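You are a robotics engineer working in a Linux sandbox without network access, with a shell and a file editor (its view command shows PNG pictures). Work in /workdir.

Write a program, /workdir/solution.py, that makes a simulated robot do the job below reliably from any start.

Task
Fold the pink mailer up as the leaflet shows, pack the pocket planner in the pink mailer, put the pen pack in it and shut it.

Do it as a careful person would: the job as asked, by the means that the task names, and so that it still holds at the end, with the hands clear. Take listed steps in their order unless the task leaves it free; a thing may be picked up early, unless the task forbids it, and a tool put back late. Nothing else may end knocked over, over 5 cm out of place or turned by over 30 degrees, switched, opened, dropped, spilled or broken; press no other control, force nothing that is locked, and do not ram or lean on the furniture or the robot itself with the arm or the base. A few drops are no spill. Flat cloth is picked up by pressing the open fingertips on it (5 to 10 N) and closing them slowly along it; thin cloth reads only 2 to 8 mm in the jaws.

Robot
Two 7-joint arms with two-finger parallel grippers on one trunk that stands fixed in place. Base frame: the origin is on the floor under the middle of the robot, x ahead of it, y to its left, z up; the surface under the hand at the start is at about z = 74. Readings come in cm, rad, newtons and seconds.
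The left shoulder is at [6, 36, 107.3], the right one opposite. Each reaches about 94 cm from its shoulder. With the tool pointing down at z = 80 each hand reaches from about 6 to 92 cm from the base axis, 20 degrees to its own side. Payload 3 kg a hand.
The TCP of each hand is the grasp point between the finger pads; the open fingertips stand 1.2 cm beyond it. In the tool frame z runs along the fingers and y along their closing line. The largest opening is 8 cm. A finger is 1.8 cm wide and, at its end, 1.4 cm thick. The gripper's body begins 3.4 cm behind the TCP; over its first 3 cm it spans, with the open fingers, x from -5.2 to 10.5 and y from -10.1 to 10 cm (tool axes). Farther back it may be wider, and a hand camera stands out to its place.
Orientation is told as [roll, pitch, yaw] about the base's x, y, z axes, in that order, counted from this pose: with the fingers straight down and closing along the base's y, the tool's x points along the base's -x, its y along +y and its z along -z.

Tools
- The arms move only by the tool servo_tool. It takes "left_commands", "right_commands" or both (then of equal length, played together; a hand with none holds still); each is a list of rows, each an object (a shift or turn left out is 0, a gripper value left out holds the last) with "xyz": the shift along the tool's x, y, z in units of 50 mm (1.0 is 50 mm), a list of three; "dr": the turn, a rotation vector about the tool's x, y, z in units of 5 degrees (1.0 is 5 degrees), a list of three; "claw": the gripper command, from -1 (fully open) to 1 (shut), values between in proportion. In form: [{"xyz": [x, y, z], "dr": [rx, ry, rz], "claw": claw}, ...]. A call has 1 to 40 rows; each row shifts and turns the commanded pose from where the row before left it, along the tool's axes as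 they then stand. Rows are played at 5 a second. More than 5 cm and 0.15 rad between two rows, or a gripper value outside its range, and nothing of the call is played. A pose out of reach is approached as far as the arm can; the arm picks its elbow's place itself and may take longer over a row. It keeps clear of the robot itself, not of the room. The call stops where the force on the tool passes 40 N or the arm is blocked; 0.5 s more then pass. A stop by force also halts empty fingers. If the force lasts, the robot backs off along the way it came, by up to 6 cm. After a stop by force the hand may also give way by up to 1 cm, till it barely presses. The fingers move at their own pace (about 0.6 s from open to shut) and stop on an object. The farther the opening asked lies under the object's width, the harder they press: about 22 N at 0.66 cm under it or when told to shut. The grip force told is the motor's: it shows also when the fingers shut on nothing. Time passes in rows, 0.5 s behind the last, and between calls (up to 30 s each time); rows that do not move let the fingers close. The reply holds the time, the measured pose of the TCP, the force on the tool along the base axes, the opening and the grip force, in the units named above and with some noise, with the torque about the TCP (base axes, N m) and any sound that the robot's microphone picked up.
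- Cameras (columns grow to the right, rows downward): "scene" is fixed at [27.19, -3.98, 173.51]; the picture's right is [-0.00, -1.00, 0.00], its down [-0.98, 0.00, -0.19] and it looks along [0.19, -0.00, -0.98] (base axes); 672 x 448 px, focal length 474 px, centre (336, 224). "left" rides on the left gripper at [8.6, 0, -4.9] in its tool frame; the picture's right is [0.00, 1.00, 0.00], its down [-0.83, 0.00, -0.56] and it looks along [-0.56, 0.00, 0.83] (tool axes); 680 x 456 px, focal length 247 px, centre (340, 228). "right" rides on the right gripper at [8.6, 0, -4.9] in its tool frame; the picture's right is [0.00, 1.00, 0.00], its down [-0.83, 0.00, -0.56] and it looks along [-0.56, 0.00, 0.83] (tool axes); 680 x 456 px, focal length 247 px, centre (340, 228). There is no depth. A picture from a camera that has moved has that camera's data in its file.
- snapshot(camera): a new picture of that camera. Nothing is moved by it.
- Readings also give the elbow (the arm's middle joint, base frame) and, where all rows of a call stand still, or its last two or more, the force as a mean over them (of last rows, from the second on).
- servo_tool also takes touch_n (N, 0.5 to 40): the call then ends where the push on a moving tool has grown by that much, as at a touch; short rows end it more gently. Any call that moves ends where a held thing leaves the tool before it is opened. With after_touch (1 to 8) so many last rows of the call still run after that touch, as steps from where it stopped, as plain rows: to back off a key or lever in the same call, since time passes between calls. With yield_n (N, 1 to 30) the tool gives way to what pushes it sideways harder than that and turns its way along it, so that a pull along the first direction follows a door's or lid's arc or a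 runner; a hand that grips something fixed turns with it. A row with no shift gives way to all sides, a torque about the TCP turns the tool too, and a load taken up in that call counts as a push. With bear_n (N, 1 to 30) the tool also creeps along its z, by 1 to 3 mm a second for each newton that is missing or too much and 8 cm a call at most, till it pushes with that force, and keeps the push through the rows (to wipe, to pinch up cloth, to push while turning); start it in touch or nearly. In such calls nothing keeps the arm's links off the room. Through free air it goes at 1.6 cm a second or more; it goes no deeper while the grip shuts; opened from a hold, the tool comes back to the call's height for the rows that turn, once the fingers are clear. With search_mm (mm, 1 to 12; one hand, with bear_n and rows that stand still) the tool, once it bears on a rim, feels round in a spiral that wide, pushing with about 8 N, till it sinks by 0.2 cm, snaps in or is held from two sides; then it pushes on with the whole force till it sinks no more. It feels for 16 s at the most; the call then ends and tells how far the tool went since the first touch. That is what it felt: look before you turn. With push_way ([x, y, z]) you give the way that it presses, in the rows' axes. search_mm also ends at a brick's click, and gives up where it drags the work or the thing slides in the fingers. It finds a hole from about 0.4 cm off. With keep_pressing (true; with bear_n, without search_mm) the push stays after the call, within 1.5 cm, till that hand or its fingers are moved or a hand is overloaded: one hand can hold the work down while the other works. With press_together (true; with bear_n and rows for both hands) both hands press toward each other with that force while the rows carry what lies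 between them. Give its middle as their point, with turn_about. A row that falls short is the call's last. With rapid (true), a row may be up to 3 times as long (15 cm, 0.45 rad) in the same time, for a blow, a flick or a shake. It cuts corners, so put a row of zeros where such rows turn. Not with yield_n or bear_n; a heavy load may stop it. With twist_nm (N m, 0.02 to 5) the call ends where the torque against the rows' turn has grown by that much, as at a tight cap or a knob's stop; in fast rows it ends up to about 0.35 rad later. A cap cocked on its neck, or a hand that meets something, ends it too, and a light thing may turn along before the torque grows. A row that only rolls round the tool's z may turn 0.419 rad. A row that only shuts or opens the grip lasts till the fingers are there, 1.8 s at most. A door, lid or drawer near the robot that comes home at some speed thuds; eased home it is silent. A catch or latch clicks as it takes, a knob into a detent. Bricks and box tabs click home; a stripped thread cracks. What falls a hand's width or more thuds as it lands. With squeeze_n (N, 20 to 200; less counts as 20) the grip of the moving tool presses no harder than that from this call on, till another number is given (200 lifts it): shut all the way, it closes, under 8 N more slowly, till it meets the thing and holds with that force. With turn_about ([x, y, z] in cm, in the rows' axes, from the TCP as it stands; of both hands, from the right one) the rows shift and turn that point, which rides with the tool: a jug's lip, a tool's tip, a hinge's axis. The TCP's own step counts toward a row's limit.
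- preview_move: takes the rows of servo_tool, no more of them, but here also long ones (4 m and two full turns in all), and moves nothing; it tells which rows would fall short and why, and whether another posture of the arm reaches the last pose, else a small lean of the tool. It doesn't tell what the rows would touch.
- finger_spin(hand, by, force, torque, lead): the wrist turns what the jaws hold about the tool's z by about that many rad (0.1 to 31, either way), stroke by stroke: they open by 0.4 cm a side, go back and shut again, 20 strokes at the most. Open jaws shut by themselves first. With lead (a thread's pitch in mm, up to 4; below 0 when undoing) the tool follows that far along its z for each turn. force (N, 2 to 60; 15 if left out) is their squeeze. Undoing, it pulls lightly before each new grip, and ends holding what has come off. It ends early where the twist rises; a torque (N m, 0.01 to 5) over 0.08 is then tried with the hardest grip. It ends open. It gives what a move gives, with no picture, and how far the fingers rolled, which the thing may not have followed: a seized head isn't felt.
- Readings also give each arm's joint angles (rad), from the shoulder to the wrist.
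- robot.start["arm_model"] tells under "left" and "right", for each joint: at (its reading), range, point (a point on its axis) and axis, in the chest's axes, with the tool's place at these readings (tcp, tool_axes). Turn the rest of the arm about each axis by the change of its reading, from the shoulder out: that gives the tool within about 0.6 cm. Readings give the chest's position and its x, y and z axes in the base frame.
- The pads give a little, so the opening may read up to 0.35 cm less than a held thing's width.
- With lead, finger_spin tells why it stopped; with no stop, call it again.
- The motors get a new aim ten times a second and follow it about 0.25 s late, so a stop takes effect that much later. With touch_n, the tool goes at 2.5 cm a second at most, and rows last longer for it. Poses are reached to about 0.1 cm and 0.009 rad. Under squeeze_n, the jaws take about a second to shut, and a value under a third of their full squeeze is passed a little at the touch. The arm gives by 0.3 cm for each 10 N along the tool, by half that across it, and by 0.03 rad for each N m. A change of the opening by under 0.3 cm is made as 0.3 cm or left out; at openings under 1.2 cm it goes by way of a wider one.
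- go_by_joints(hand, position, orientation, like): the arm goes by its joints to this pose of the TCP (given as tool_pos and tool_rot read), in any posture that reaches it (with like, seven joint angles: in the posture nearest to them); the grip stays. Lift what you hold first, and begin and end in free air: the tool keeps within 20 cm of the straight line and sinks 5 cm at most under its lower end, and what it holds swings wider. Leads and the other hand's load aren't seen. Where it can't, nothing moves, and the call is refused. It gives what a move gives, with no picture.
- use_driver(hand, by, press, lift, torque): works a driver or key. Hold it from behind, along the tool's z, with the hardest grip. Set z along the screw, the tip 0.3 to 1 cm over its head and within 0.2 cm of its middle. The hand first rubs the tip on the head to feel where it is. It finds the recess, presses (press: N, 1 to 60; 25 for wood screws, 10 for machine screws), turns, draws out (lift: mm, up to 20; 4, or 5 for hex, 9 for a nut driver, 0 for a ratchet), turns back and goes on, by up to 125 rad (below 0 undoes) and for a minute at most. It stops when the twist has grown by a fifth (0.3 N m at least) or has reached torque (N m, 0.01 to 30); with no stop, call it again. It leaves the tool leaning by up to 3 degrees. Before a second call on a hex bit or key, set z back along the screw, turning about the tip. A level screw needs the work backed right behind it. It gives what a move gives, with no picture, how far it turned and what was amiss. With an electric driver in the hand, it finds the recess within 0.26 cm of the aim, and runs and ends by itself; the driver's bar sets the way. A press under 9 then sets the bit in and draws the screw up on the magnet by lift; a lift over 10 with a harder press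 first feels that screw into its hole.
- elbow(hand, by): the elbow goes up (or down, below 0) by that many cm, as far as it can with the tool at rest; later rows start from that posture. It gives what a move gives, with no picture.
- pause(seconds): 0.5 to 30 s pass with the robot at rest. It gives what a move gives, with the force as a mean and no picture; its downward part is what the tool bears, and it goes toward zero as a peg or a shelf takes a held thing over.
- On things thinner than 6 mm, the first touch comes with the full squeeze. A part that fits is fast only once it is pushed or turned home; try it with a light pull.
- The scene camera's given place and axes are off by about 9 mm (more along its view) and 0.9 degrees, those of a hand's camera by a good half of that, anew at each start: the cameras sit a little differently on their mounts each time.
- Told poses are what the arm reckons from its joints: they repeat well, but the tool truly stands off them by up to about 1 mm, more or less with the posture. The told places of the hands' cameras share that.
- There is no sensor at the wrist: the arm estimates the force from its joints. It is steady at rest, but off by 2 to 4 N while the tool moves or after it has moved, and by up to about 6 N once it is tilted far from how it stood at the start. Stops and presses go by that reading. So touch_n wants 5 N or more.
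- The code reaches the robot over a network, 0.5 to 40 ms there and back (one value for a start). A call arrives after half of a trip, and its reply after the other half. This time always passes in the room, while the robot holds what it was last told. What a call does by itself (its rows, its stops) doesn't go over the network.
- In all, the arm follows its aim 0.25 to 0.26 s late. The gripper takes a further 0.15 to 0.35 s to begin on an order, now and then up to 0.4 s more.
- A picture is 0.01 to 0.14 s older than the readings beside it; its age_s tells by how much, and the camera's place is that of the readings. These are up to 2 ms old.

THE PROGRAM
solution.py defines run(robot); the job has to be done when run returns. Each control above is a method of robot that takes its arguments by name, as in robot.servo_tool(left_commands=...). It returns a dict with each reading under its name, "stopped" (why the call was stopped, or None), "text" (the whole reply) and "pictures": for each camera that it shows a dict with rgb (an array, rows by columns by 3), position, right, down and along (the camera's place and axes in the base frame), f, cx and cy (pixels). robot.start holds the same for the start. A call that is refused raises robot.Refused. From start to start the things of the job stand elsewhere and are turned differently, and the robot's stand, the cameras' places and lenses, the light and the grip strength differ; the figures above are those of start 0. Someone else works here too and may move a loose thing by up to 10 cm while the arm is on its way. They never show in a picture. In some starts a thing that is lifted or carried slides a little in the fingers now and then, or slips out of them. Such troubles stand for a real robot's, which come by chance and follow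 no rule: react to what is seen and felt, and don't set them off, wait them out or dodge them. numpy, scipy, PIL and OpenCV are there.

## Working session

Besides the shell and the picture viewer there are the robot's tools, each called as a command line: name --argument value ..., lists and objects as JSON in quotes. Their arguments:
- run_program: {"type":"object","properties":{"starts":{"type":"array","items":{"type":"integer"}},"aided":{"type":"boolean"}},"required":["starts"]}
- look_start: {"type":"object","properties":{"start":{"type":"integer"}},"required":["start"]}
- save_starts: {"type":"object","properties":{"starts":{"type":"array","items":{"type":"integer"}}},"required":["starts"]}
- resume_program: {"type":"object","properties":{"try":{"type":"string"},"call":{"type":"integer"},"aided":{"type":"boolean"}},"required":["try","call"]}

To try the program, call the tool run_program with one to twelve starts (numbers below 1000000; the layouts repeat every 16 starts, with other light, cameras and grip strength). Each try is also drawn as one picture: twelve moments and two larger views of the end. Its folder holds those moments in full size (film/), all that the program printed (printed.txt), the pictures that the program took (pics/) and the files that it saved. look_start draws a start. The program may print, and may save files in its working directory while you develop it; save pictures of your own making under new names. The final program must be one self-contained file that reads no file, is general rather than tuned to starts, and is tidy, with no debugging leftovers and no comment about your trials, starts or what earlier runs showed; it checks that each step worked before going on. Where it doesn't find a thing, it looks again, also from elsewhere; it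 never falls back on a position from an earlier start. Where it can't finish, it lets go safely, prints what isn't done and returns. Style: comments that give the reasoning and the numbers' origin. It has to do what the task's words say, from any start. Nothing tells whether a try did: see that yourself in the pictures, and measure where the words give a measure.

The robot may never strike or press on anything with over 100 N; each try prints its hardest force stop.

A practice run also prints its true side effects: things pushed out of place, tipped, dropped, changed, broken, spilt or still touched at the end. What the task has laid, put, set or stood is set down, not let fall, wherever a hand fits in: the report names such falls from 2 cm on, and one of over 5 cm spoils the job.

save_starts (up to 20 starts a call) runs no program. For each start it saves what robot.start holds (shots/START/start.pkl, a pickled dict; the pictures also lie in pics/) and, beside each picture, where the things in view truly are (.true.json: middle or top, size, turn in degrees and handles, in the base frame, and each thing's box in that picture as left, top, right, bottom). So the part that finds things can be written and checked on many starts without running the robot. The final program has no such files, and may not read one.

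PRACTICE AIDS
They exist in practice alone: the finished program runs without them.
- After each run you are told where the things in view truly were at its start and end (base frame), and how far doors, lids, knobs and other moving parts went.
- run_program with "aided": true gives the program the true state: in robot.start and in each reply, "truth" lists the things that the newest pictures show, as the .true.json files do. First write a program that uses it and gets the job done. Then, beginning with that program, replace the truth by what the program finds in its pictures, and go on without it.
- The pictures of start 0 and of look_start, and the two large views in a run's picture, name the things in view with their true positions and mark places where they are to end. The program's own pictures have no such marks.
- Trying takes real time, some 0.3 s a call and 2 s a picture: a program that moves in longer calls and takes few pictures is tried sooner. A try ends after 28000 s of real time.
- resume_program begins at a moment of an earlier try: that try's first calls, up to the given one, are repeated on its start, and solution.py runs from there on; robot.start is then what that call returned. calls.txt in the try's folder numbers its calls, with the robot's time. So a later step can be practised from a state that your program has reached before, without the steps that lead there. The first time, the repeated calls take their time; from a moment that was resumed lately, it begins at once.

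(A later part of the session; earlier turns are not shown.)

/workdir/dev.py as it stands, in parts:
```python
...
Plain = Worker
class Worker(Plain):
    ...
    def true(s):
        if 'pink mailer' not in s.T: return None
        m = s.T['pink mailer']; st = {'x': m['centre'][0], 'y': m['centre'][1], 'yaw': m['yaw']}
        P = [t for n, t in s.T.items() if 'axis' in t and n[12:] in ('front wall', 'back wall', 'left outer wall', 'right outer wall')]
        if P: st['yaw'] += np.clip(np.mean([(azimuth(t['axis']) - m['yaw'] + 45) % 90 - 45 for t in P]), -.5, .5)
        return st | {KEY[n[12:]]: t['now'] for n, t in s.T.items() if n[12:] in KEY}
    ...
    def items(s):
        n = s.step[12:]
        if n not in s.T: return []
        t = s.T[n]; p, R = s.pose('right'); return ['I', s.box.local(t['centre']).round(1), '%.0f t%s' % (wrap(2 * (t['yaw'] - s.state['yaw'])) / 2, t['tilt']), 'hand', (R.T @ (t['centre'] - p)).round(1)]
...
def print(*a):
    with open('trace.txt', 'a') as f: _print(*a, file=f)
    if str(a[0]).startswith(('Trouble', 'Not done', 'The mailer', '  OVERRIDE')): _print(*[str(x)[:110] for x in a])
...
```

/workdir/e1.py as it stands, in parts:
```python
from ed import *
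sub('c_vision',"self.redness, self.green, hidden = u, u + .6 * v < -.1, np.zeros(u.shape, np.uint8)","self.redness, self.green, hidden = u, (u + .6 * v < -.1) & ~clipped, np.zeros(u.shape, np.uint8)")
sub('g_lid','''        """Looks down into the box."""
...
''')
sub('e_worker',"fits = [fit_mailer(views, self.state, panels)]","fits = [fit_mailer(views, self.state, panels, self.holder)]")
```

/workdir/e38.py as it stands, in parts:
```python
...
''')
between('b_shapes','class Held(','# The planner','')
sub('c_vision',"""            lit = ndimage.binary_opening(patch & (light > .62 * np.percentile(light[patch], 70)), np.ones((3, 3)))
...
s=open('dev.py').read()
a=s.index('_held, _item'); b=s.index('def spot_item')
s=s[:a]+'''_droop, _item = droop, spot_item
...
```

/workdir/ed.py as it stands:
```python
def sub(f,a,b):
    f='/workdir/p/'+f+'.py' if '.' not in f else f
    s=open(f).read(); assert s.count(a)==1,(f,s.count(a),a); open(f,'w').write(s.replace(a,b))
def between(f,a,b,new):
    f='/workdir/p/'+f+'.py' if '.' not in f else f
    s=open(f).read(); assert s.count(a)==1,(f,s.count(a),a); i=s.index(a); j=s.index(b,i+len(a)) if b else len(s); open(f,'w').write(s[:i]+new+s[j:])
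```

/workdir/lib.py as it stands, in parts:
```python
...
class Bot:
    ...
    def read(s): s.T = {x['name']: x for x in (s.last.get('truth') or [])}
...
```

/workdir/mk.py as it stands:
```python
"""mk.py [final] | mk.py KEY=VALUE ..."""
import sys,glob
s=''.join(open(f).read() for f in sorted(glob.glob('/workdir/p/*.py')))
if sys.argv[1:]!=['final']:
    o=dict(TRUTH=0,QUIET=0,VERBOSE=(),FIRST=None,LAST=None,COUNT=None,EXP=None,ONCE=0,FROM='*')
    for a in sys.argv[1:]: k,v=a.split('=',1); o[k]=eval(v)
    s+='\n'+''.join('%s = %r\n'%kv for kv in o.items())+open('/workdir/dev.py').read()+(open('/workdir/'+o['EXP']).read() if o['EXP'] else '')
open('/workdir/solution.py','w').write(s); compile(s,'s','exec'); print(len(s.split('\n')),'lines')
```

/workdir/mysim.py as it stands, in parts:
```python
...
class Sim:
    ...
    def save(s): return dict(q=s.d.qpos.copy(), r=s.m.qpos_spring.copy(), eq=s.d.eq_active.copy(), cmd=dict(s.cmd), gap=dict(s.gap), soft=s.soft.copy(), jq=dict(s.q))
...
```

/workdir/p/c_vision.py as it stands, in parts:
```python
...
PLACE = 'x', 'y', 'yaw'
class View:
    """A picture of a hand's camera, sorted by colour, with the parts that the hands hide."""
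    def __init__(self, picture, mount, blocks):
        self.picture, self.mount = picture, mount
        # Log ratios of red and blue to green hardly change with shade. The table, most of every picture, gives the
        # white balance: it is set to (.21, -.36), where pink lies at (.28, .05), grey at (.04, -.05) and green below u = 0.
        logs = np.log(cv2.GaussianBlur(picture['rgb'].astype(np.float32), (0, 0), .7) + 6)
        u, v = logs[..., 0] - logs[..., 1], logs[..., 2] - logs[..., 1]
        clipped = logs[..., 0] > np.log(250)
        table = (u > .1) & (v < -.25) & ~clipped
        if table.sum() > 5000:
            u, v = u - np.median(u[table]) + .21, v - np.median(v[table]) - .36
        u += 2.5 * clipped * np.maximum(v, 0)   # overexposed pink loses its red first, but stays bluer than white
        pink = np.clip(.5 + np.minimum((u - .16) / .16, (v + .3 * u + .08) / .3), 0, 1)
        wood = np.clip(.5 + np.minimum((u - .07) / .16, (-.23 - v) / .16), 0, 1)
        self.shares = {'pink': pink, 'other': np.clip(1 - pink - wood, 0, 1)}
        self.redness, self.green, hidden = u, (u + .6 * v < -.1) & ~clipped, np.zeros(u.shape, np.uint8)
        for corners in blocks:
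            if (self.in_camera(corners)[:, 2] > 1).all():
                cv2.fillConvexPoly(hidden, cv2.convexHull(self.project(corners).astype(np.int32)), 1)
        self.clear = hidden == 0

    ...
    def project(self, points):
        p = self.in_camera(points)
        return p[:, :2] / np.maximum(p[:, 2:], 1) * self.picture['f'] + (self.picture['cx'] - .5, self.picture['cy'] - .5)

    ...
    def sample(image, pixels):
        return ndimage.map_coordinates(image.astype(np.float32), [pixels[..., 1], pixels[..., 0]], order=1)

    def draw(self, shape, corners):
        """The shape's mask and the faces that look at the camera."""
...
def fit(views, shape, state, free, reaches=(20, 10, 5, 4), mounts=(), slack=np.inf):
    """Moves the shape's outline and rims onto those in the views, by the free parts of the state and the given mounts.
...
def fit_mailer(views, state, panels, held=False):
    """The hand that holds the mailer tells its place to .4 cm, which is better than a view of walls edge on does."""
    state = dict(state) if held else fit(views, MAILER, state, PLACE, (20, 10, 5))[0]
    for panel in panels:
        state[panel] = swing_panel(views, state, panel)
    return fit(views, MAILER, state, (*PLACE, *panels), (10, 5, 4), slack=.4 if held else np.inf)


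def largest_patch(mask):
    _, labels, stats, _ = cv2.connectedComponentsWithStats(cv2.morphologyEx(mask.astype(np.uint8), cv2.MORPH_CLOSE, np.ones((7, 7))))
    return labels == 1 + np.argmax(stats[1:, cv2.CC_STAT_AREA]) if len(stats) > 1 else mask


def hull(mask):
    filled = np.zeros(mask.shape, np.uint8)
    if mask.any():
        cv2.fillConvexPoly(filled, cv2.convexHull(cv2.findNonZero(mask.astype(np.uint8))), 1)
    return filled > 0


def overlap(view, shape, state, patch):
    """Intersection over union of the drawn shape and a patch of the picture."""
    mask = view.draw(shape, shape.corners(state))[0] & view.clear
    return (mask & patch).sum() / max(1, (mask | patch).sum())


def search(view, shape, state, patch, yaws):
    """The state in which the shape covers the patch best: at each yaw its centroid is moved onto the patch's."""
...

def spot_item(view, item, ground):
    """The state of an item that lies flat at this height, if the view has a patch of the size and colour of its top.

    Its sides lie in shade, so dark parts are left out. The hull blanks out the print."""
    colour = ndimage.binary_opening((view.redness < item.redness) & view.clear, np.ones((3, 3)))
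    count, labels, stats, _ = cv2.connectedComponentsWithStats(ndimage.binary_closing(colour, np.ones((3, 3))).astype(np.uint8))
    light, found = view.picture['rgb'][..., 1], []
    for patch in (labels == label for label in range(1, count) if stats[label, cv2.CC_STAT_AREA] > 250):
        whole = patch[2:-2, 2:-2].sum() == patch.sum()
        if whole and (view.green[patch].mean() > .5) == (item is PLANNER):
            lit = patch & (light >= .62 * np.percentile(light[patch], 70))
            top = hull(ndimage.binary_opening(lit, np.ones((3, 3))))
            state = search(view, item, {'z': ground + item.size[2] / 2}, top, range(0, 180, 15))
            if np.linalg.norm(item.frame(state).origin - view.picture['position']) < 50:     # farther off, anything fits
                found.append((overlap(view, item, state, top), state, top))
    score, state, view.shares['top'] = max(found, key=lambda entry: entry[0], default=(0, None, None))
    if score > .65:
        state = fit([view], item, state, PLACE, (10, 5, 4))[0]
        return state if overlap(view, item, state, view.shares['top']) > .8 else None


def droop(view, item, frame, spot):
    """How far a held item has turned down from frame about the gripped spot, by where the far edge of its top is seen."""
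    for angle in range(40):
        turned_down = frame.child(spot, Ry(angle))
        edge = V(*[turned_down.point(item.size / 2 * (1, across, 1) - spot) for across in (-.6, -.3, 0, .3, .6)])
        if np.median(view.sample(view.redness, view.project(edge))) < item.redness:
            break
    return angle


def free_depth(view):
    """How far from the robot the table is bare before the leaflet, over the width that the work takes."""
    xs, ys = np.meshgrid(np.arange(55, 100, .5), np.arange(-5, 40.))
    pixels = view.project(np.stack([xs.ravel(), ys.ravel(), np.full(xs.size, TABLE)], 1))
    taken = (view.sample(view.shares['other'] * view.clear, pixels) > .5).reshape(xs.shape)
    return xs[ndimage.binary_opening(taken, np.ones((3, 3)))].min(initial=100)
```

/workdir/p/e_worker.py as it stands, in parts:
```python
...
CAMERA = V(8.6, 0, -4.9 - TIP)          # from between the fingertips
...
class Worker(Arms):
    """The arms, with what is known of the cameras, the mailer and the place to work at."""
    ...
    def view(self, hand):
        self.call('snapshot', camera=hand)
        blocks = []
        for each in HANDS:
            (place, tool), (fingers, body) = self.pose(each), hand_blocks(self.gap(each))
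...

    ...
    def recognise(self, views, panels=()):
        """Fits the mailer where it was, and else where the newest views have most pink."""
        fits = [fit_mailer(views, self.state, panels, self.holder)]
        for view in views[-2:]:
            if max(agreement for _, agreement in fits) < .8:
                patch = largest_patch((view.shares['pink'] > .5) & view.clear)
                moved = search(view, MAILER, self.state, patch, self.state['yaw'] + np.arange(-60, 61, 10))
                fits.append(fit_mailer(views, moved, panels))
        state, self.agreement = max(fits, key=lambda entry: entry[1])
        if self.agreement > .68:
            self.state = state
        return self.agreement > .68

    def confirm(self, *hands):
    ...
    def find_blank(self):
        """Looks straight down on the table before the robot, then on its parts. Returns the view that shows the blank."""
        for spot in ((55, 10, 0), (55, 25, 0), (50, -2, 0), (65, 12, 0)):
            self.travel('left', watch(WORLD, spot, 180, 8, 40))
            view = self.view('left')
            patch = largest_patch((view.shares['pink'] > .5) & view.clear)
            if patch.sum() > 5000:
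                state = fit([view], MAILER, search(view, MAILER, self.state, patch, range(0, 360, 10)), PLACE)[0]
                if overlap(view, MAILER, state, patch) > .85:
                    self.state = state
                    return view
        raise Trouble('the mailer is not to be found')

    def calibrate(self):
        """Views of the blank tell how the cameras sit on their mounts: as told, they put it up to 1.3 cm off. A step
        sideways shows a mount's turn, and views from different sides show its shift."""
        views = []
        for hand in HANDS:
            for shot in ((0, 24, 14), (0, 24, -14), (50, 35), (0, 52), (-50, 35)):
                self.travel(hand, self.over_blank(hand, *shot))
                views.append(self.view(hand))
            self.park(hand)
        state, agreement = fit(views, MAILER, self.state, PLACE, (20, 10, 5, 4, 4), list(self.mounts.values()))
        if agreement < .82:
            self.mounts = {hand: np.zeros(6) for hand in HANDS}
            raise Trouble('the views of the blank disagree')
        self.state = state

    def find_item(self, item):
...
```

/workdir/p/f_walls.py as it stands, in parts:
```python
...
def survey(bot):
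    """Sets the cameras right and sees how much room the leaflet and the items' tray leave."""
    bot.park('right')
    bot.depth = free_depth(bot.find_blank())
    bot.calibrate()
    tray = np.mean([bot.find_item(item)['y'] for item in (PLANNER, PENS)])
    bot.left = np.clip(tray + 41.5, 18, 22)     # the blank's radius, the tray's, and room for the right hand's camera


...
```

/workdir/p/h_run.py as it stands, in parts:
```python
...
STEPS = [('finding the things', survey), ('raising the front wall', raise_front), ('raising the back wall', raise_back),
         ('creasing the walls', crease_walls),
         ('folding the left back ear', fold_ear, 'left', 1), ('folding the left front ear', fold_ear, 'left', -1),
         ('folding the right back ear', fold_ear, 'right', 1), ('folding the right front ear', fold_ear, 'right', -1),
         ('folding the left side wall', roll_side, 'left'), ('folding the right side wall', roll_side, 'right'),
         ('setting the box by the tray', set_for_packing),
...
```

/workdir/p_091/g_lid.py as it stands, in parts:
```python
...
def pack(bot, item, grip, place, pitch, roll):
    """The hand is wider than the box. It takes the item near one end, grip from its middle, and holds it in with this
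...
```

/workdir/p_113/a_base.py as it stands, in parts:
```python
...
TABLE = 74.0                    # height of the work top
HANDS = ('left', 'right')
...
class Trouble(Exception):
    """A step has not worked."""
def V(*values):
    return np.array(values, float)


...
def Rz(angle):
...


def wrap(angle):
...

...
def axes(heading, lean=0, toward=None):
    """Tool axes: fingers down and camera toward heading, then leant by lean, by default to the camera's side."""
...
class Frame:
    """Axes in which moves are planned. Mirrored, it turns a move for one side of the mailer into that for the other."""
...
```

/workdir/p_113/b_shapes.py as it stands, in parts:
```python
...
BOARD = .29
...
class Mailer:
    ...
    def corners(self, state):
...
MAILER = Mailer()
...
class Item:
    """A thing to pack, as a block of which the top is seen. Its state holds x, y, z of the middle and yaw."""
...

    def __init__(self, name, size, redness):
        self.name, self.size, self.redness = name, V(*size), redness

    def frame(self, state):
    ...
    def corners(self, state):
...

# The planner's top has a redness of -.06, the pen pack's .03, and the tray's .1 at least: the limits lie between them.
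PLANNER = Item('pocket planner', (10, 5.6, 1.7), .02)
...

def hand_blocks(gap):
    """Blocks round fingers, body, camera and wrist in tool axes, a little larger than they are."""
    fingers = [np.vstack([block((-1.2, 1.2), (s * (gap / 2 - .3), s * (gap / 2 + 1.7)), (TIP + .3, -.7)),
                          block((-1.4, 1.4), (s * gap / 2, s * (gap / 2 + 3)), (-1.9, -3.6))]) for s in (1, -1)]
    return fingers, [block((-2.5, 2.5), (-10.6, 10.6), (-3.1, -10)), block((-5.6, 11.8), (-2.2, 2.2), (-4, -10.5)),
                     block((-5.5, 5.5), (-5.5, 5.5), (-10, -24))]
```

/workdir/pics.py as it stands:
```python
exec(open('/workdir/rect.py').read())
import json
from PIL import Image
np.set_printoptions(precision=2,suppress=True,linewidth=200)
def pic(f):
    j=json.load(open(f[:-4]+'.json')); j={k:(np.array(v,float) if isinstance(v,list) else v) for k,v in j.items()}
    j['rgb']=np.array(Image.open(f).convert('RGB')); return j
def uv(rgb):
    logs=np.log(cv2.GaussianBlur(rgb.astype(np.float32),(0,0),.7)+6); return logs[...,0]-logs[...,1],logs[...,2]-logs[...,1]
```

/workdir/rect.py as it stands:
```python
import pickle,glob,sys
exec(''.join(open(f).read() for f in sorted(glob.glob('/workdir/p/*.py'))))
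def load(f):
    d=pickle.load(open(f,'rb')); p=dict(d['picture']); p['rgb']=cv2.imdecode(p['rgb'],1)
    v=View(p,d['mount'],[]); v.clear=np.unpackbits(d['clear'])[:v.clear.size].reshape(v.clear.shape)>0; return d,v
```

View /workdir/v/a.png

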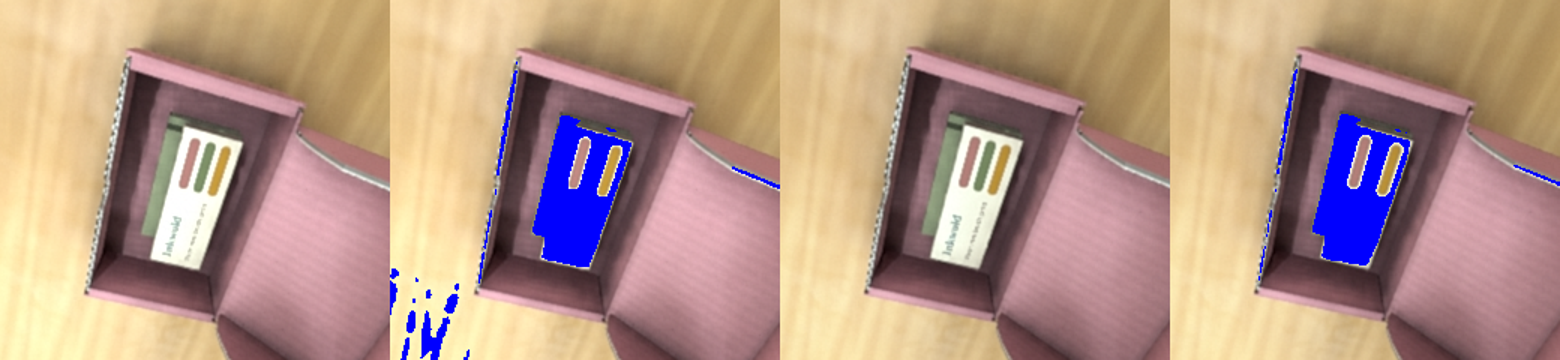

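```bash
cd /workdir; cp -r p p_115; cat > e2.py <<'E'
from ed import *
between('c_vision',"        # Log ratios of red and blue","        for corners in blocks:",'''        # Log ratios of red and blue to green hardly change with shade. The table, the yellowest large thing in every picture,
        # gives the white balance: it is set to (.21, -.36), where pink lies at (.29, .03) and grey at (.04, -.05).
        logs = np.log(cv2.GaussianBlur(picture['rgb'].astype(np.float32), (0, 0), .7) + 6)
        u, v = logs[..., 0] - logs[..., 1], logs[..., 2] - logs[..., 1]
        clipped, self.blinding = logs[..., 0] > np.log(250), logs[..., 1] > np.log(250)
        table = v < np.percentile(v, 5) + .1
        for _ in range(3):
            table &= ~clipped & ~self.blinding
            if table.sum() > 1000:
                u, v = u - np.median(u[table]) + .21, v - np.median(v[table]) - .36
            table = (u > .1) & (v < -.25)
        # What is overexposed loses its red first, but pink stays bluer than white, and wood yellower.
        u = np.where(clipped, np.maximum(u, -.45 * v) + 2.5 * np.maximum(v, 0) * ~self.blinding, u)
        pink = np.clip(.5 + np.minimum((u - .16) / .16, (v + .3 * u + .08) / .3), 0, 1) * ~self.blinding
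        wood = np.clip(.5 + np.minimum((u - .07) / .16, (-.23 - v) / .16), 0, 1)
        self.shares = {'pink': pink, 'other': np.clip(1 - pink - wood, 0, 1)}
        self.redness, self.green = u, (u + .6 * v < -.1) & ~clipped & ~self.blinding
        hidden = np.zeros(u.shape, np.uint8)
''')
between('c_vision',"def spot_item(","def droop(",'''def item_tops(view, item, limit):
    """Patches that are less red than limit and as green as the item's top. The item's sides lie in shade, so dark parts
    are left out. The hull blanks out the print."""
    square, light = np.ones((3, 3)), view.picture['rgb'][..., 1]
    colour = ndimage.binary_closing(ndimage.binary_opening((view.redness < limit) & view.clear, square), square)
    count, labels, stats, _ = cv2.connectedComponentsWithStats(colour.astype(np.uint8))
    for patch in (labels == label for label in range(1, count) if stats[label, cv2.CC_STAT_AREA] > 250):
        ground = patch & (view.green == (item is PLANNER))
        if patch[2:-2, 2:-2].sum() == patch.sum() and ground.sum() > 200:
            top = hull(ndimage.binary_opening(ground & (light >= .62 * np.percentile(light[ground], 70)), square))
            if top.any() and item.green[0] < view.green[top].mean() <= item.green[1]:
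                yield top


def spot_item(view, item, ground):
    """The state of an item that lies flat at this height, if the view has a patch of the size and colour of its top.
    Glare and shade move the limit between the item and the tray, so several are tried."""
    found = []
    for limit in item.redness + V(-.09, -.045, 0, .045):
        for top in item_tops(view, item, limit):
            state = search(view, item, {'z': ground + item.size[2] / 2}, top, range(0, 180, 15))
            near = np.linalg.norm(item.frame(state).origin - view.picture['position']) < 50     # farther off, anything fits
            if near and overlap(view, item, state, top) > .65:
                view.shares['top'] = top
                state = fit([view], item, state, PLACE, (10, 5, 4))[0]
                found.append((overlap(view, item, state, top), state))
    score, state = max(found, key=lambda entry: entry[0], default=(0, None))
    return state if score > .8 else None


''')
between('c_vision',"def free_depth(",None,'''def free_depth(views):
    """How far from the robot the table is bare before the leaflet, over the width that the work takes. The views vote,
    as glare looks like paper in some."""
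    xs, ys = np.meshgrid(np.arange(55, 100, .5), np.arange(-5, 40.))
    points = np.stack([xs.ravel(), ys.ravel(), np.full(xs.size, TABLE)], 1)
    votes = sum(view.sample((view.shares['other'] - .5) * (view.clear & ~view.blinding), view.project(points)) for view in views)
    return xs[ndimage.binary_opening(votes.reshape(xs.shape) > 0, np.ones((3, 3)))].min(initial=100)
''')
sub('b_shapes','''    def __init__(self, name, size, redness):
        self.name, self.size, self.redness = name, V(*size), redness''','''    def __init__(self, name, size, redness, green):
        self.name, self.size, self.redness, self.green = name, V(*size), redness, green''')
between('b_shapes',"# The planner's top has","\n\ndef hand_blocks",'''# The planner's top has a redness of -.04, the pen pack's .05, and the tray's .16: the limits lie between them. Most of the
# planner is green, and one of the three pens that are printed on the pack.
PLANNER = Item('pocket planner', (10, 5.6, 1.7), .05, (.5, 1))
PENS = Item('pen pack', (11, 4.2, 1.7), .105, (.01, .4))
''')
sub('e_worker','''"""Looks straight down on the table before the robot, then on its parts. Returns the view that shows the blank."""''','''"""Looks straight down on the table before the robot, then on its parts."""''')
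sub('e_worker','''                    self.state = state
                    return view
''','''                    self.state = state
                    return
''')
sub('e_worker','''            raise Trouble('the views of the blank disagree')
        self.state = state
''','''            raise Trouble('the views of the blank disagree')
        self.state, self.depth = state, free_depth(views)
''')
sub('f_walls','''    bot.depth = free_depth(bot.find_blank())
''','''    bot.find_blank()
''')
E
python e2.py
cat > t27.py <<'E'
"""t27.py RUNGLOB parts cases : offline check of all seeing under other casts"""
import os
src=os.environ.get('P','p')
import pickle,glob,sys
exec(''.join(open(f).read() for f in sorted(glob.glob('/workdir/%s/*.py'%src))))
np.set_printoptions(precision=2,suppress=True,linewidth=200)
CASES=dict(plain=None,bright=(250,0,0),blind=(275,0,0),blindwarm=(250,.1,-.1),blindblue=(265,-.12,.1),blue=(175,-.22,.15),warm=(160,.2,-.2),dark=(85,0,0),green=(170,-.12,-.1),magenta=(160,.12,.12))
def load(f,G):
    d=pickle.load(open(f,'rb')); p=dict(d['picture']); p['rgb']=cv2.imdecode(p['rgb'],1)
    if G is not None: p['rgb']=np.clip(p['rgb']*G[d['hand']],0,255).astype(np.uint8)
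    v=View(p,d['mount'],[]); v.clear=np.unpackbits(d['clear'])[:v.clear.size].reshape(v.clear.shape)>0; return d,v
def gains(fs,case):
    if case is None: return None
    G={}
    for h,f in (('left',fs[1]),('right',fs[6])):
        d,v=load(f,None); t=np.median(v.picture['rgb'][(v.shares['pink']+v.shares['other']<.2)],0)
        G[h]=case[0]*np.exp(V(.21+case[1],0,-.35+case[2]))/t
    return G
parts=sys.argv[2]
for d in sorted(glob.glob('runs/'+sys.argv[1])):
  fs=sorted(glob.glob(d+'/view*.pkl')); Ls={int(f[-7:-4]):pickle.load(open(f,'rb')) for f in sorted(glob.glob(d+'/look*.pkl'))}
  inlook={n for L in Ls.values() for n in L['views']}
  for name in (sys.argv[3].split(',') if len(sys.argv)>3 else CASES):
    G=gains(fs,CASES[name]); out=[]
    if 's' in parts:
        D,v=load(fs[0],G); t=D['truth']; patch=largest_patch((v.shares['pink']>.5)&v.clear)
        st=fit([v],MAILER,search(v,MAILER,{},patch,range(0,360,10)),PLACE)[0]; out.append('find %.2f'%overlap(v,MAILER,st,patch))
        M={h:np.zeros(6) for h in HANDS}; vs=[]
        for f in fs[1:11]:
            D,v=load(f,G); v.mount=M[D['hand']]; vs.append(v)
        st,ag=fit(vs,MAILER,st,PLACE,(20,10,5,4,4),list(M.values())); t=D['truth']
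        old=pickle.load(open(sorted(glob.glob(d+'/bot*.pkl'))[0],'rb'))
        out.append('cal %.2f %s dm %.2f depth %s/%s'%(ag,V(st['x']-t['x'],st['y']-t['y'],wrap(st['yaw']-t['yaw'])),max(np.abs(M[h]-old['mounts'][h]).max() for h in HANDS),free_depth(vs) if src=='p' else 0,old['depth']))
    if 'l' in parts:
        A=[]
        for n,L in Ls.items():
            vs=[load(d+'/view%03d.pkl'%k,G)[1] for k in L['views']]; t=L['truth']; s=L['step']
            held=('ear' in s or 'side' in s or 'setting' in s or 'back wall' in s) and 'front' not in L['panels']
            st,ag=fit_mailer(vs,L['prior'],L['panels'],held)
            e=V(st['x']-t['x'],st['y']-t['y'],wrap(st['yaw']-t['yaw'])/4); a=V(0,*[st[k]-t.get(k,0) for k in L['panels']]); A.append(ag)
            if ag<.7 or np.abs(e).max()>.45 or np.abs(a).max()>8: out.append('\n   look %d %s %.2f %s %s'%(n,s[-14:],ag,e,a[1:].round()))
        out.insert(0,'agree %.2f %.2f'%(min(A),np.median(A)))
    if 'i' in parts or 'c' in parts:
      for f in fs[11:]:
        if int(f[-7:-4]) in inlook: continue
        D=pickle.load(open(f,'rb')); s=D['step']; item='packing' in s or 'finding' in s
        if item and 'i' in parts:
            v=load(f,G)[1]
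            for it in (PLANNER,PENS):
                if 'packing' in s and it.name not in s: continue
                t=D['T'].get(it.name); 
                if not t: continue
                c=V(*t['centre']); inbox='packing' in s and abs(np.linalg.norm(v.picture['position']-(D['prior']['x'],D['prior']['y'],76))-30)<1 and abs(v.picture['position'][0]-D['prior']['x'])<6 and v.picture['position'][1]>D['prior']['y']-13
                if c[2]>79:
                    tool=V(*[v.picture[k] for k in ('right','down','along')]).T@V((0,1,0),(-.83,0,-.56),(-.56,0,.83)); tool=Rotation.from_matrix(tool).as_matrix(); P=STEPS[14+(it is PENS)][1]
                    tip=v.picture['position']-tool@CAMERA; m=tool@axes(180,P.pitch).T
                    out.append('droop %d/%s'%(droop(v,it,Frame(tip-m@P.spot,m),P.spot),t['tilt'])); continue
                if inbox: v.clear&=v.draw(MAILER,MAILER.corners(D['prior']))[0]
                st=spot_item(v,it,TABLE+(.35 if not inbox else BOARD+1.7*(it is PENS)))
                there=np.linalg.norm(c[:2]-(D['prior']['x'],D['prior']['y']))<8 if inbox else True
                if st and not there: out.append('PHANTOM%d'%D['n'])
                elif there and not st: out.append('NONE%d%s'%(D['n'],'Pp'[it is PENS]))
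                elif st:
                    e=Rz(t['yaw']).T@(V(st['x'],st['y'],c[2])-c); a=wrap(2*(st['yaw']-t['yaw']))/2
                    if np.abs(e).max()>.45 or abs(a)>2.5: out.append('%d%s%s%.0f'%(D['n'],'Pp'[it is PENS],e[:2].round(1),a))
        elif not item and 'c' in parts:
            v=load(f,G)[1]; t=D['truth']; st,ag=fit([v],MAILER,D['prior'],PLACE,(10,5,4)); e=V(st['x']-t['x'],st['y']-t['y'],wrap(st['yaw']-t['yaw'])/4)
            if ag<.55 or np.abs(e).max()>.4: out.append('\n   confirm %d %s %.2f %s'%(D['n'],s[-14:],ag,e))
    print(d[5:],name,*out,flush=True)
E
(time python t27.py 113_start129 si > o1.txt 2>&1) 2>&1 | grep real & (python t27.py 113_start130 si > o2.txt 2>&1); wait; cat o1.txt o2.txt
```

```text
real	1m9.439s
113_start129 plain find 0.97 cal 0.95 [0.01 0.05 0.01] dm 0.02 depth 91.5/90.0 droop 0/19 droop 0/13
113_start129 bright find 0.84 cal 0.50 [ 0.01 -0.16 -0.14] dm 0.44 depth 71.0/90.0 NONE388P droop 0/19 droop 0/13
113_start129 blind find 0.16 cal 0.00 [-12.39  -0.71  82.1 ] dm 1.47 depth 67.0/90.0 NONE28P NONE28p NONE30P NONE386P NONE388P NONE390P droop 0/19 droop 0/13
113_start129 blindwarm find 0.83 cal 0.34 [ 0.02 -0.16  0.16] dm 0.28 depth 67.0/90.0 NONE28P NONE388P NONE390P droop 0/19 droop 1/13
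113_start129 blindblue find 0.28 cal 0.04 [-10.51   0.44  91.94] dm 4.24 depth 93.0/90.0 NONE28P NONE28p NONE30p NONE388P NONE390P droop 0/19 NONE414p NONE417p NONE419p droop 0/13
113_start129 blue find 0.97 cal 0.94 [0.01 0.05 0.01] dm 0.02 depth 91.5/90.0 droop 0/19 droop 0/13
113_start129 warm find 0.97 cal 0.95 [ 0.01  0.04 -0.01] dm 0.10 depth 91.5/90.0 droop 0/19 droop 0/13
113_start129 dark find 0.97 cal 0.96 [0.01 0.05 0.01] dm 0.02 depth 91.5/90.0 droop 0/19 droop 0/13
113_start129 green find 0.97 cal 0.95 [0.01 0.05 0.01] dm 0.01 depth 91.5/90.0 droop 0/19 droop 0/13
113_start129 magenta find 0.98 cal 0.95 [0.01 0.05 0.01] dm 0.02 depth 91.5/90.0 droop 0/19 droop 0/13
113_start130 plain find 0.98 cal 0.95 [-0.13  0.05 -0.18] dm 0.01 depth 78.0/78.0 droop 0/19 droop 0/13
113_start130 bright find 0.67 cal 0.10 [-3.79 -2.8  13.6 ] dm 4.67 depth 79.5/78.0 droop 0/19 droop 0/13
113_start130 blind find 0.21 cal 0.05 [-13.11  -5.42 177.73] dm 1.02 depth 56.5/78.0 NONE357P NONE360P NONE362P droop 0/19 droop 0/13
113_start130 blindwarm find 0.69 cal 0.18 [-0.3  -0.28  0.88] dm 0.75 depth 57.5/78.0 NONE357P NONE360P NONE362P droop 0/19 droop 0/13
113_start130 blindblue find 0.42 cal 0.07 [-13.09  -5.34 176.17] dm 0.37 depth 79.5/78.0 NONE357P NONE360P NONE362P droop 0/19 NONE391p droop 0/13
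113_start130 blue find 0.98 cal 0.95 [-0.11  0.04 -0.22] dm 0.08 depth 78.0/78.0 droop 0/19 NONE391p droop 0/13
113_start130 warm find 0.98 cal 0.95 [-0.12  0.04 -0.21] dm 0.07 depth 78.0/78.0 droop 0/19 NONE391p droop 0/13
113_start130 dark find 0.98 cal 0.95 [-0.11  0.04 -0.22] dm 0.08 depth 78.0/78.0 droop 0/19 NONE391p droop 0/13
113_start130 green find 0.98 cal 0.95 [-0.11  0.04 -0.22] dm 0.08 depth 78.0/78.0 droop 0/19 NONE391p droop 0/13
113_start130 magenta find 0.98 cal 0.96 [-0.11  0.04 -0.22] dm 0.07 depth 78.0/78.0 droop 0/19 NONE391p droop 0/13
```

```bash
cd /workdir; cat > x1.py <<'E'

_cal=Plain.calibrate
def _find(s):
    try: Plain.find_blank(s)
    except Trouble as e: print('  OVERRIDE find'); s.state={k:s.true()[k] for k in PLACE}
def _cali(s):
    try: _cal(s)
    except Trouble as e: print('  OVERRIDE cal'); s.state={k:s.true()[k] for k in PLACE}; s.depth=76.5
Worker.find_blank=_find; Worker.calibrate=_cali
E
python mk.py TRUTH=2 QUIET=0 "EXP='x1.py'"
```

```text
1618 lines
```

run_program --starts '[1013,1018]' --aided true

```text
start 1013: the program ran to its end; ended at 141 s after 96 calls; force stops 0; side effects: none; picture: runs/121_start1013/film.png
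truly, at the start (base frame, cm): pink mailer middle [49.0, 5.9, 74.1], turned 23.0 degrees; pocket planner middle [49.8, -25.6, 75.2], turned -81.0 degrees; pink mailer inside top [48.9, 6.2, 74.3], turned 23.0 degrees; pen pack middle [59.5, -24.4, 75.2], turned -86.0 degrees; pink mailer right back ear middle [55.8, 17.7, 74.1], turned to 0.0 degrees (shut 90.0, open 0.0); pink mailer right wall top middle [62.9, 11.8, 74.1], turned to 0.0 degrees (shut 90.0, open 0.0); pink mailer right outer wall middle [59.9, 10.5, 74.1], turned to -0.0 degrees (shut 90.0, open 0.0); pink mailer right inner wall middle [65.9, 13.1, 74.1], turned to 0.0 degrees (shut 90.0, open 0.0); order tray middle [54.6, -25.0, 74.5], turned -83.0 degrees; pink mailer right lid wing middle [51.5, 25.0, 74.1], turned to 0.0 degrees (shut 90.0, open 0.0); pink mailer right front ear middle [62.3, 2.6, 74.1], turned to -0.0 degrees (shut 90.0, open 0.0); pink mailer back wall middle [45.7, 13.6, 74.1], turned to -0.0 degrees (shut 90.0, open 0.0); pink mailer lid middle [42.5, 21.1, 74.1], turned to -0.0 degrees (shut 90.0, open 0.0); pink mailer front wall middle [52.3, -1.8, 74.1], turned to 0.0 degrees (shut 90.0, open 0.0); pink mailer tuck flap middle [39.4, 28.3, 74.1], turned to -0.0 degrees (shut 90.0, open 0.0); pink mailer left back ear middle [35.8, 9.1, 74.1], turned to 0.0 degrees (shut 90.0, open 0.0)
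truly, at the end (base frame, cm): pink mailer middle [49.0, 5.9, 74.1], turned 23.0 degrees; pocket planner middle [49.8, -25.6, 75.2], turned -81.0 degrees; pink mailer inside top [48.9, 6.2, 74.3], turned 23.0 degrees; pen pack middle [59.5, -24.4, 75.2], turned -86.0 degrees; pink mailer left front ear middle [42.3, -6.0, 74.1], turned to -0.0 degrees (shut 90.0, open 0.0); pink mailer right lid wing middle [51.5, 25.0, 74.1], turned to 0.0 degrees (shut 90.0, open 0.0); pink mailer left wall top middle [35.2, -0.1, 74.1], turned to -0.0 degrees (shut 90.0, open 0.0); pink mailer left outer wall middle [38.2, 1.2, 74.1], turned to -0.0 degrees (shut 90.0, open 0.0); pink mailer left inner wall middle [32.2, -1.4, 74.1], turned to -0.0 degrees (shut 90.0, open 0.0); pink mailer tuck flap middle [39.4, 28.3, 74.1], turned to -0.0 degrees (shut 90.0, open 0.0); pink mailer lid middle [42.5, 21.1, 74.1], turned to -0.0 degrees (shut 90.0, open 0.0); pink mailer front wall middle [52.3, -1.8, 74.1], turned to 0.0 degrees (shut 90.0, open 0.0); pink mailer right back ear middle [55.8, 17.7, 74.1], turned to 0.0 degrees (shut 90.0, open 0.0); pink mailer left back ear middle [35.8, 9.1, 74.1], turned to 0.0 degrees (shut 90.0, open 0.0); pink mailer back wall middle [45.7, 13.6, 74.1], turned to -0.0 degrees (shut 90.0, open 0.0); pink mailer left lid wing middle [33.4, 17.2, 74.1], turned to 0.0 degrees (shut 90.0, open 0.0)
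truly, parts that move: pink mailer right back ear turns from 90 (shut) to 0 (open) degrees: 0 at the start, 0 to 0 on the way, 0 at the end; pink mailer right wall top turns from 90 (shut) to 0 (open) degrees: 0 at the start, 0 to 0 on the way, 0 at the end; pink mailer right outer wall turns from 90 (shut) to 0 (open) degrees: -0 at the start, -0 to -0 on the way, -0 at the end; pink mailer right inner wall turns from 90 (shut) to 0 (open) degrees: 0 at the start, 0 to 0 on the way, 0 at the end; pink mailer right lid wing turns from 90 (shut) to 0 (open) degrees: 0 at the start, 0 to 0 on the way, 0 at the end; pink mailer right front ear turns from 90 (shut) to 0 (open) degrees: -0 at the start, -0 to -0 on the way, -0 at the end; pink mailer back wall turns from 90 (shut) to 0 (open) degrees: -0 at the start, -0 to -0 on the way, -0 at the end; pink mailer lid turns from 90 (shut) to 0 (open) degrees: -0 at the start, -0 to -0 on the way, -0 at the end
  OVERRIDE cal
  OVERRIDE 33 False 0.35 [0. 0. 0.]
Trouble while raising the front wall: the mailer has moved.
  OVERRIDE 50 False 0.67 [0. 0. 0.]
Trouble while raising the front wall: the mailer has moved.
  OVERRIDE 67 False 0.40 [0. 0. 0.]
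Trouble while raising the front wall: the mailer has moved.
  OVERRIDE 84 False 0.53 [0. 0. 0.]
Trouble while raising the front wall: the mailer has moved.
Not done: raising the front wall, raising the back wall, creasing the walls, folding the left back ear, folding the left

start 1018: the program ran to its end; ended at 905 s after 496 calls; force stops 2, the hardest at 41 N; side effects: none; picture: runs/121_start1018/film.png
truly, at the start (base frame, cm): pink mailer middle [65.7, 7.9, 74.1], turned -154.0 degrees; pocket planner middle [62.0, -34.5, 75.2], turned -61.0 degrees; pink mailer inside top [65.9, 7.5, 74.3], turned -154.0 degrees; pen pack middle [70.8, -30.0, 75.2], turned -66.0 degrees; pink mailer front wall middle [62.1, 15.4, 74.1], turned to 0.0 degrees (shut 90.0, open 0.0); order tray middle [66.3, -32.3, 74.5], turned -63.0 degrees; pink mailer left front ear middle [71.9, 20.0, 74.1], turned to -0.0 degrees (shut 90.0, open 0.0); pink mailer left outer wall middle [76.3, 13.0, 74.1], turned to -0.0 degrees (shut 90.0, open 0.0); pink mailer left wall top middle [79.3, 14.4, 74.1], turned to 0.0 degrees (shut 90.0, open 0.0); pink mailer back wall middle [69.3, 0.3, 74.1], turned to -0.0 degrees (shut 90.0, open 0.0); pink mailer left inner wall middle [82.2, 15.8, 74.1], turned to 0.0 degrees (shut 90.0, open 0.0); pink mailer right front ear middle [52.3, 10.6, 74.1], turned to -0.0 degrees (shut 90.0, open 0.0); pink mailer left back ear middle [79.0, 5.2, 74.1], turned to 0.0 degrees (shut 90.0, open 0.0); pink mailer right outer wall middle [55.1, 2.8, 74.1], turned to -0.0 degrees (shut 90.0, open 0.0); pink mailer right lid wing middle [64.0, -11.4, 74.1], turned to 0.0 degrees (shut 90.0, open 0.0); pink mailer right wall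 top middle [52.1, 1.3, 74.1], turned to 0.0 degrees (shut 90.0, open 0.0)
truly, at the end (base frame, cm): pink mailer left wall top middle [53.9, -3.8, 80.1], turned to 89.0 degrees (shut 90.0, open 0.0); order tray middle [66.3, -32.3, 74.5], turned -63.0 degrees; pink mailer left outer wall middle [53.9, -4.1, 77.1], turned to 89.5 degrees (shut 90.0, open 0.0); pink mailer left inner wall middle [53.9, -3.4, 77.2], turned to 90.3 degrees (shut 90.0, open 0.0); pink mailer left lid wing middle [53.8, -2.7, 77.7], turned to 95.6 degrees (shut 90.0, open 0.0); pink mailer right wall top middle [54.6, 13.3, 80.0], turned to 94.1 degrees (shut 90.0, open 0.0); pink mailer lid middle [54.2, 4.8, 79.8], turned to 91.4 degrees (shut 90.0, open 0.0); pink mailer right outer wall middle [54.6, 13.6, 77.1], turned to 89.6 degrees (shut 90.0, open 0.0); pink mailer right lid wing middle [54.5, 12.4, 77.7], turned to 90.4 degrees (shut 90.0, open 0.0); pink mailer right inner wall middle [54.6, 12.9, 77.1], turned to 85.2 degrees (shut 90.0, open 0.0)
truly, parts that move: pink mailer front wall turns from 90 (shut) to 0 (open) degrees: 0 at the start, -19.3 to 144.6 on the way, 89.4 at the end; pink mailer left front ear turns from 90 (shut) to 0 (open) degrees: -0 at the start, -17.8 to 157.6 on the way, 89.5 at the end; pink mailer left outer wall turns from 90 (shut) to 0 (open) degrees: -0 at the start, -0.7 to 90.4 on the way, 89.5 at the end; pink mailer left wall top turns from 90 (shut) to 0 (open) degrees: 0 at the start, -0.4 to 98.3 on the way, 89 at the end; pink mailer back wall turns from 90 (shut) to 0 (open) degrees: -0 at the start, -0 to 145.4 on the way, 91 at the end; pink mailer left inner wall turns from 90 (shut) to 0 (open) degrees: 0 at the start,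 0 to 109.3 on the way, 90.3 at the end; pink mailer right front ear turns from 90 (shut) to 0 (open) degrees: -0 at the start, -17.8 to 158.9 on the way, 89.5 at the end; pink mailer left back ear turns from 90 (shut) to 0 (open) degrees: 0 at the start, -20.7 to 159 on the way, 89.5 at the end
The mailer is folded, packed and shut.
```

```bash
cd /workdir; cat runs/121_start1013/trace.txt | head -20; cat > t28.py <<'E'
exec(open('pics.py').read())
from PIL import ImageDraw
fs=sorted(glob.glob('runs/121_start1013/view*.pkl')); fs=[fs[i] for i in (0,1,3,4,6,13,14,16,17)]
S=Image.new('RGB',(510*3,342*3))
for i,f in enumerate(fs):
    D,v=load(f); im=Image.fromarray(v.picture['rgb']).resize((510,342)); ImageDraw.Draw(im).text((3,3),f[-11:]+D['hand'],fill=(0,0,255)); S.paste(im,(i%3*510,i//3*342))
    m=v.draw(MAILER,MAILER.corners(D['truth']))[0]; a=ndimage.binary_erosion(m,iterations=8)&v.clear; b=ndimage.binary_dilation(m,iterations=20)&~ndimage.binary_dilation(m,iterations=8)&v.clear
    print(f[-11:],D['hand'],'pink',*np.percentile(v.picture['rgb'][a],[10,50,90],axis=0),'table',*np.percentile(v.picture['rgb'][b],[10,50,90],axis=0))
S.save('v/a.png')
E
python t28.py
```

```text
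  OVERRIDE cal
  item 28 pocket planner [-0.2 -0.4 -0. ] -0
  item 30 pen pack [-0.2 -0.4 -0. ] -0
finding the things #1-30  depth 76.5 18.0 [0. 0. 0. 0. 0. 0.] [0. 0. 0. 0. 0. 0.]
  look 33 False [0. 0. 0.]
  OVERRIDE 33 False 0.35 [0. 0. 0.]
  confirm 39 0.31 [0. 0. 0.]
raising the front wall #31-39 
Trouble while raising the front wall: the mailer has moved.
  look 50 False [0. 0. 0.]
  OVERRIDE 50 False 0.67 [0. 0. 0.]
  confirm 56 0.32 [0. 0. 0.]
raising the front wall #46-56 
Trouble while raising the front wall: the mailer has moved.
  look 67 False [0. 0. 0.]
  OVERRIDE 67 False 0.40 [0. 0. 0.]
  confirm 73 0.35 [0. 0. 0.]
raising the front wall #63-73 
Trouble while raising the front wall: the mailer has moved.
  look 84 False [0. 0. 0.]
view003.pkl left pink [252. 219. 239.] [255. 231. 253.] [255. 239. 255.] table [208. 204. 153.] [255. 232. 168.] [255. 255. 230.]
view005.pkl left pink [252. 214. 234.] [255. 226. 250.] [255. 234. 255.] table [191. 181. 134.] [243. 213. 156.] [255. 242. 221.]
view009.pkl left pink [253. 234. 252.] [255. 247. 255.] [255. 255. 255.] table [216. 196. 143.] [253. 233. 178.] [255. 255. 217.]
view011.pkl left pink [248. 201. 216.] [255. 236. 254.] [255. 245. 255.] table [61. 63. 61.] [243. 223. 157.] [255. 241. 222.]
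view017.pkl right pink [139. 100. 107.] [153. 113. 121.] [171. 128. 137.] table [121.  93.  62.] [158.  129.   92.5] [185. 167. 149.]
view033.pkl left pink [253. 235. 252.] [255. 248. 255.] [255. 254. 255.] table [133. 145. 138.] [254. 233. 171.] [255. 254. 215.]
view038.pkl left pink [210. 165. 179.] [235. 190. 209.] [255. 222. 245.] table [109.6  96.6  84. ] [247. 214. 153.] [255. 231. 239.]
view050.pkl left pink [252. 214. 234.] [255. 225. 248.] [255. 232. 255.] table [120. 130. 124.] [242. 211. 155.] [255. 236. 195.]
view055.pkl left pink [208. 164. 178.] [233. 189. 207.] [255. 219. 243.] table [68.4 63.8 60.8] [245. 212. 152.] [255. 229. 238.]
```

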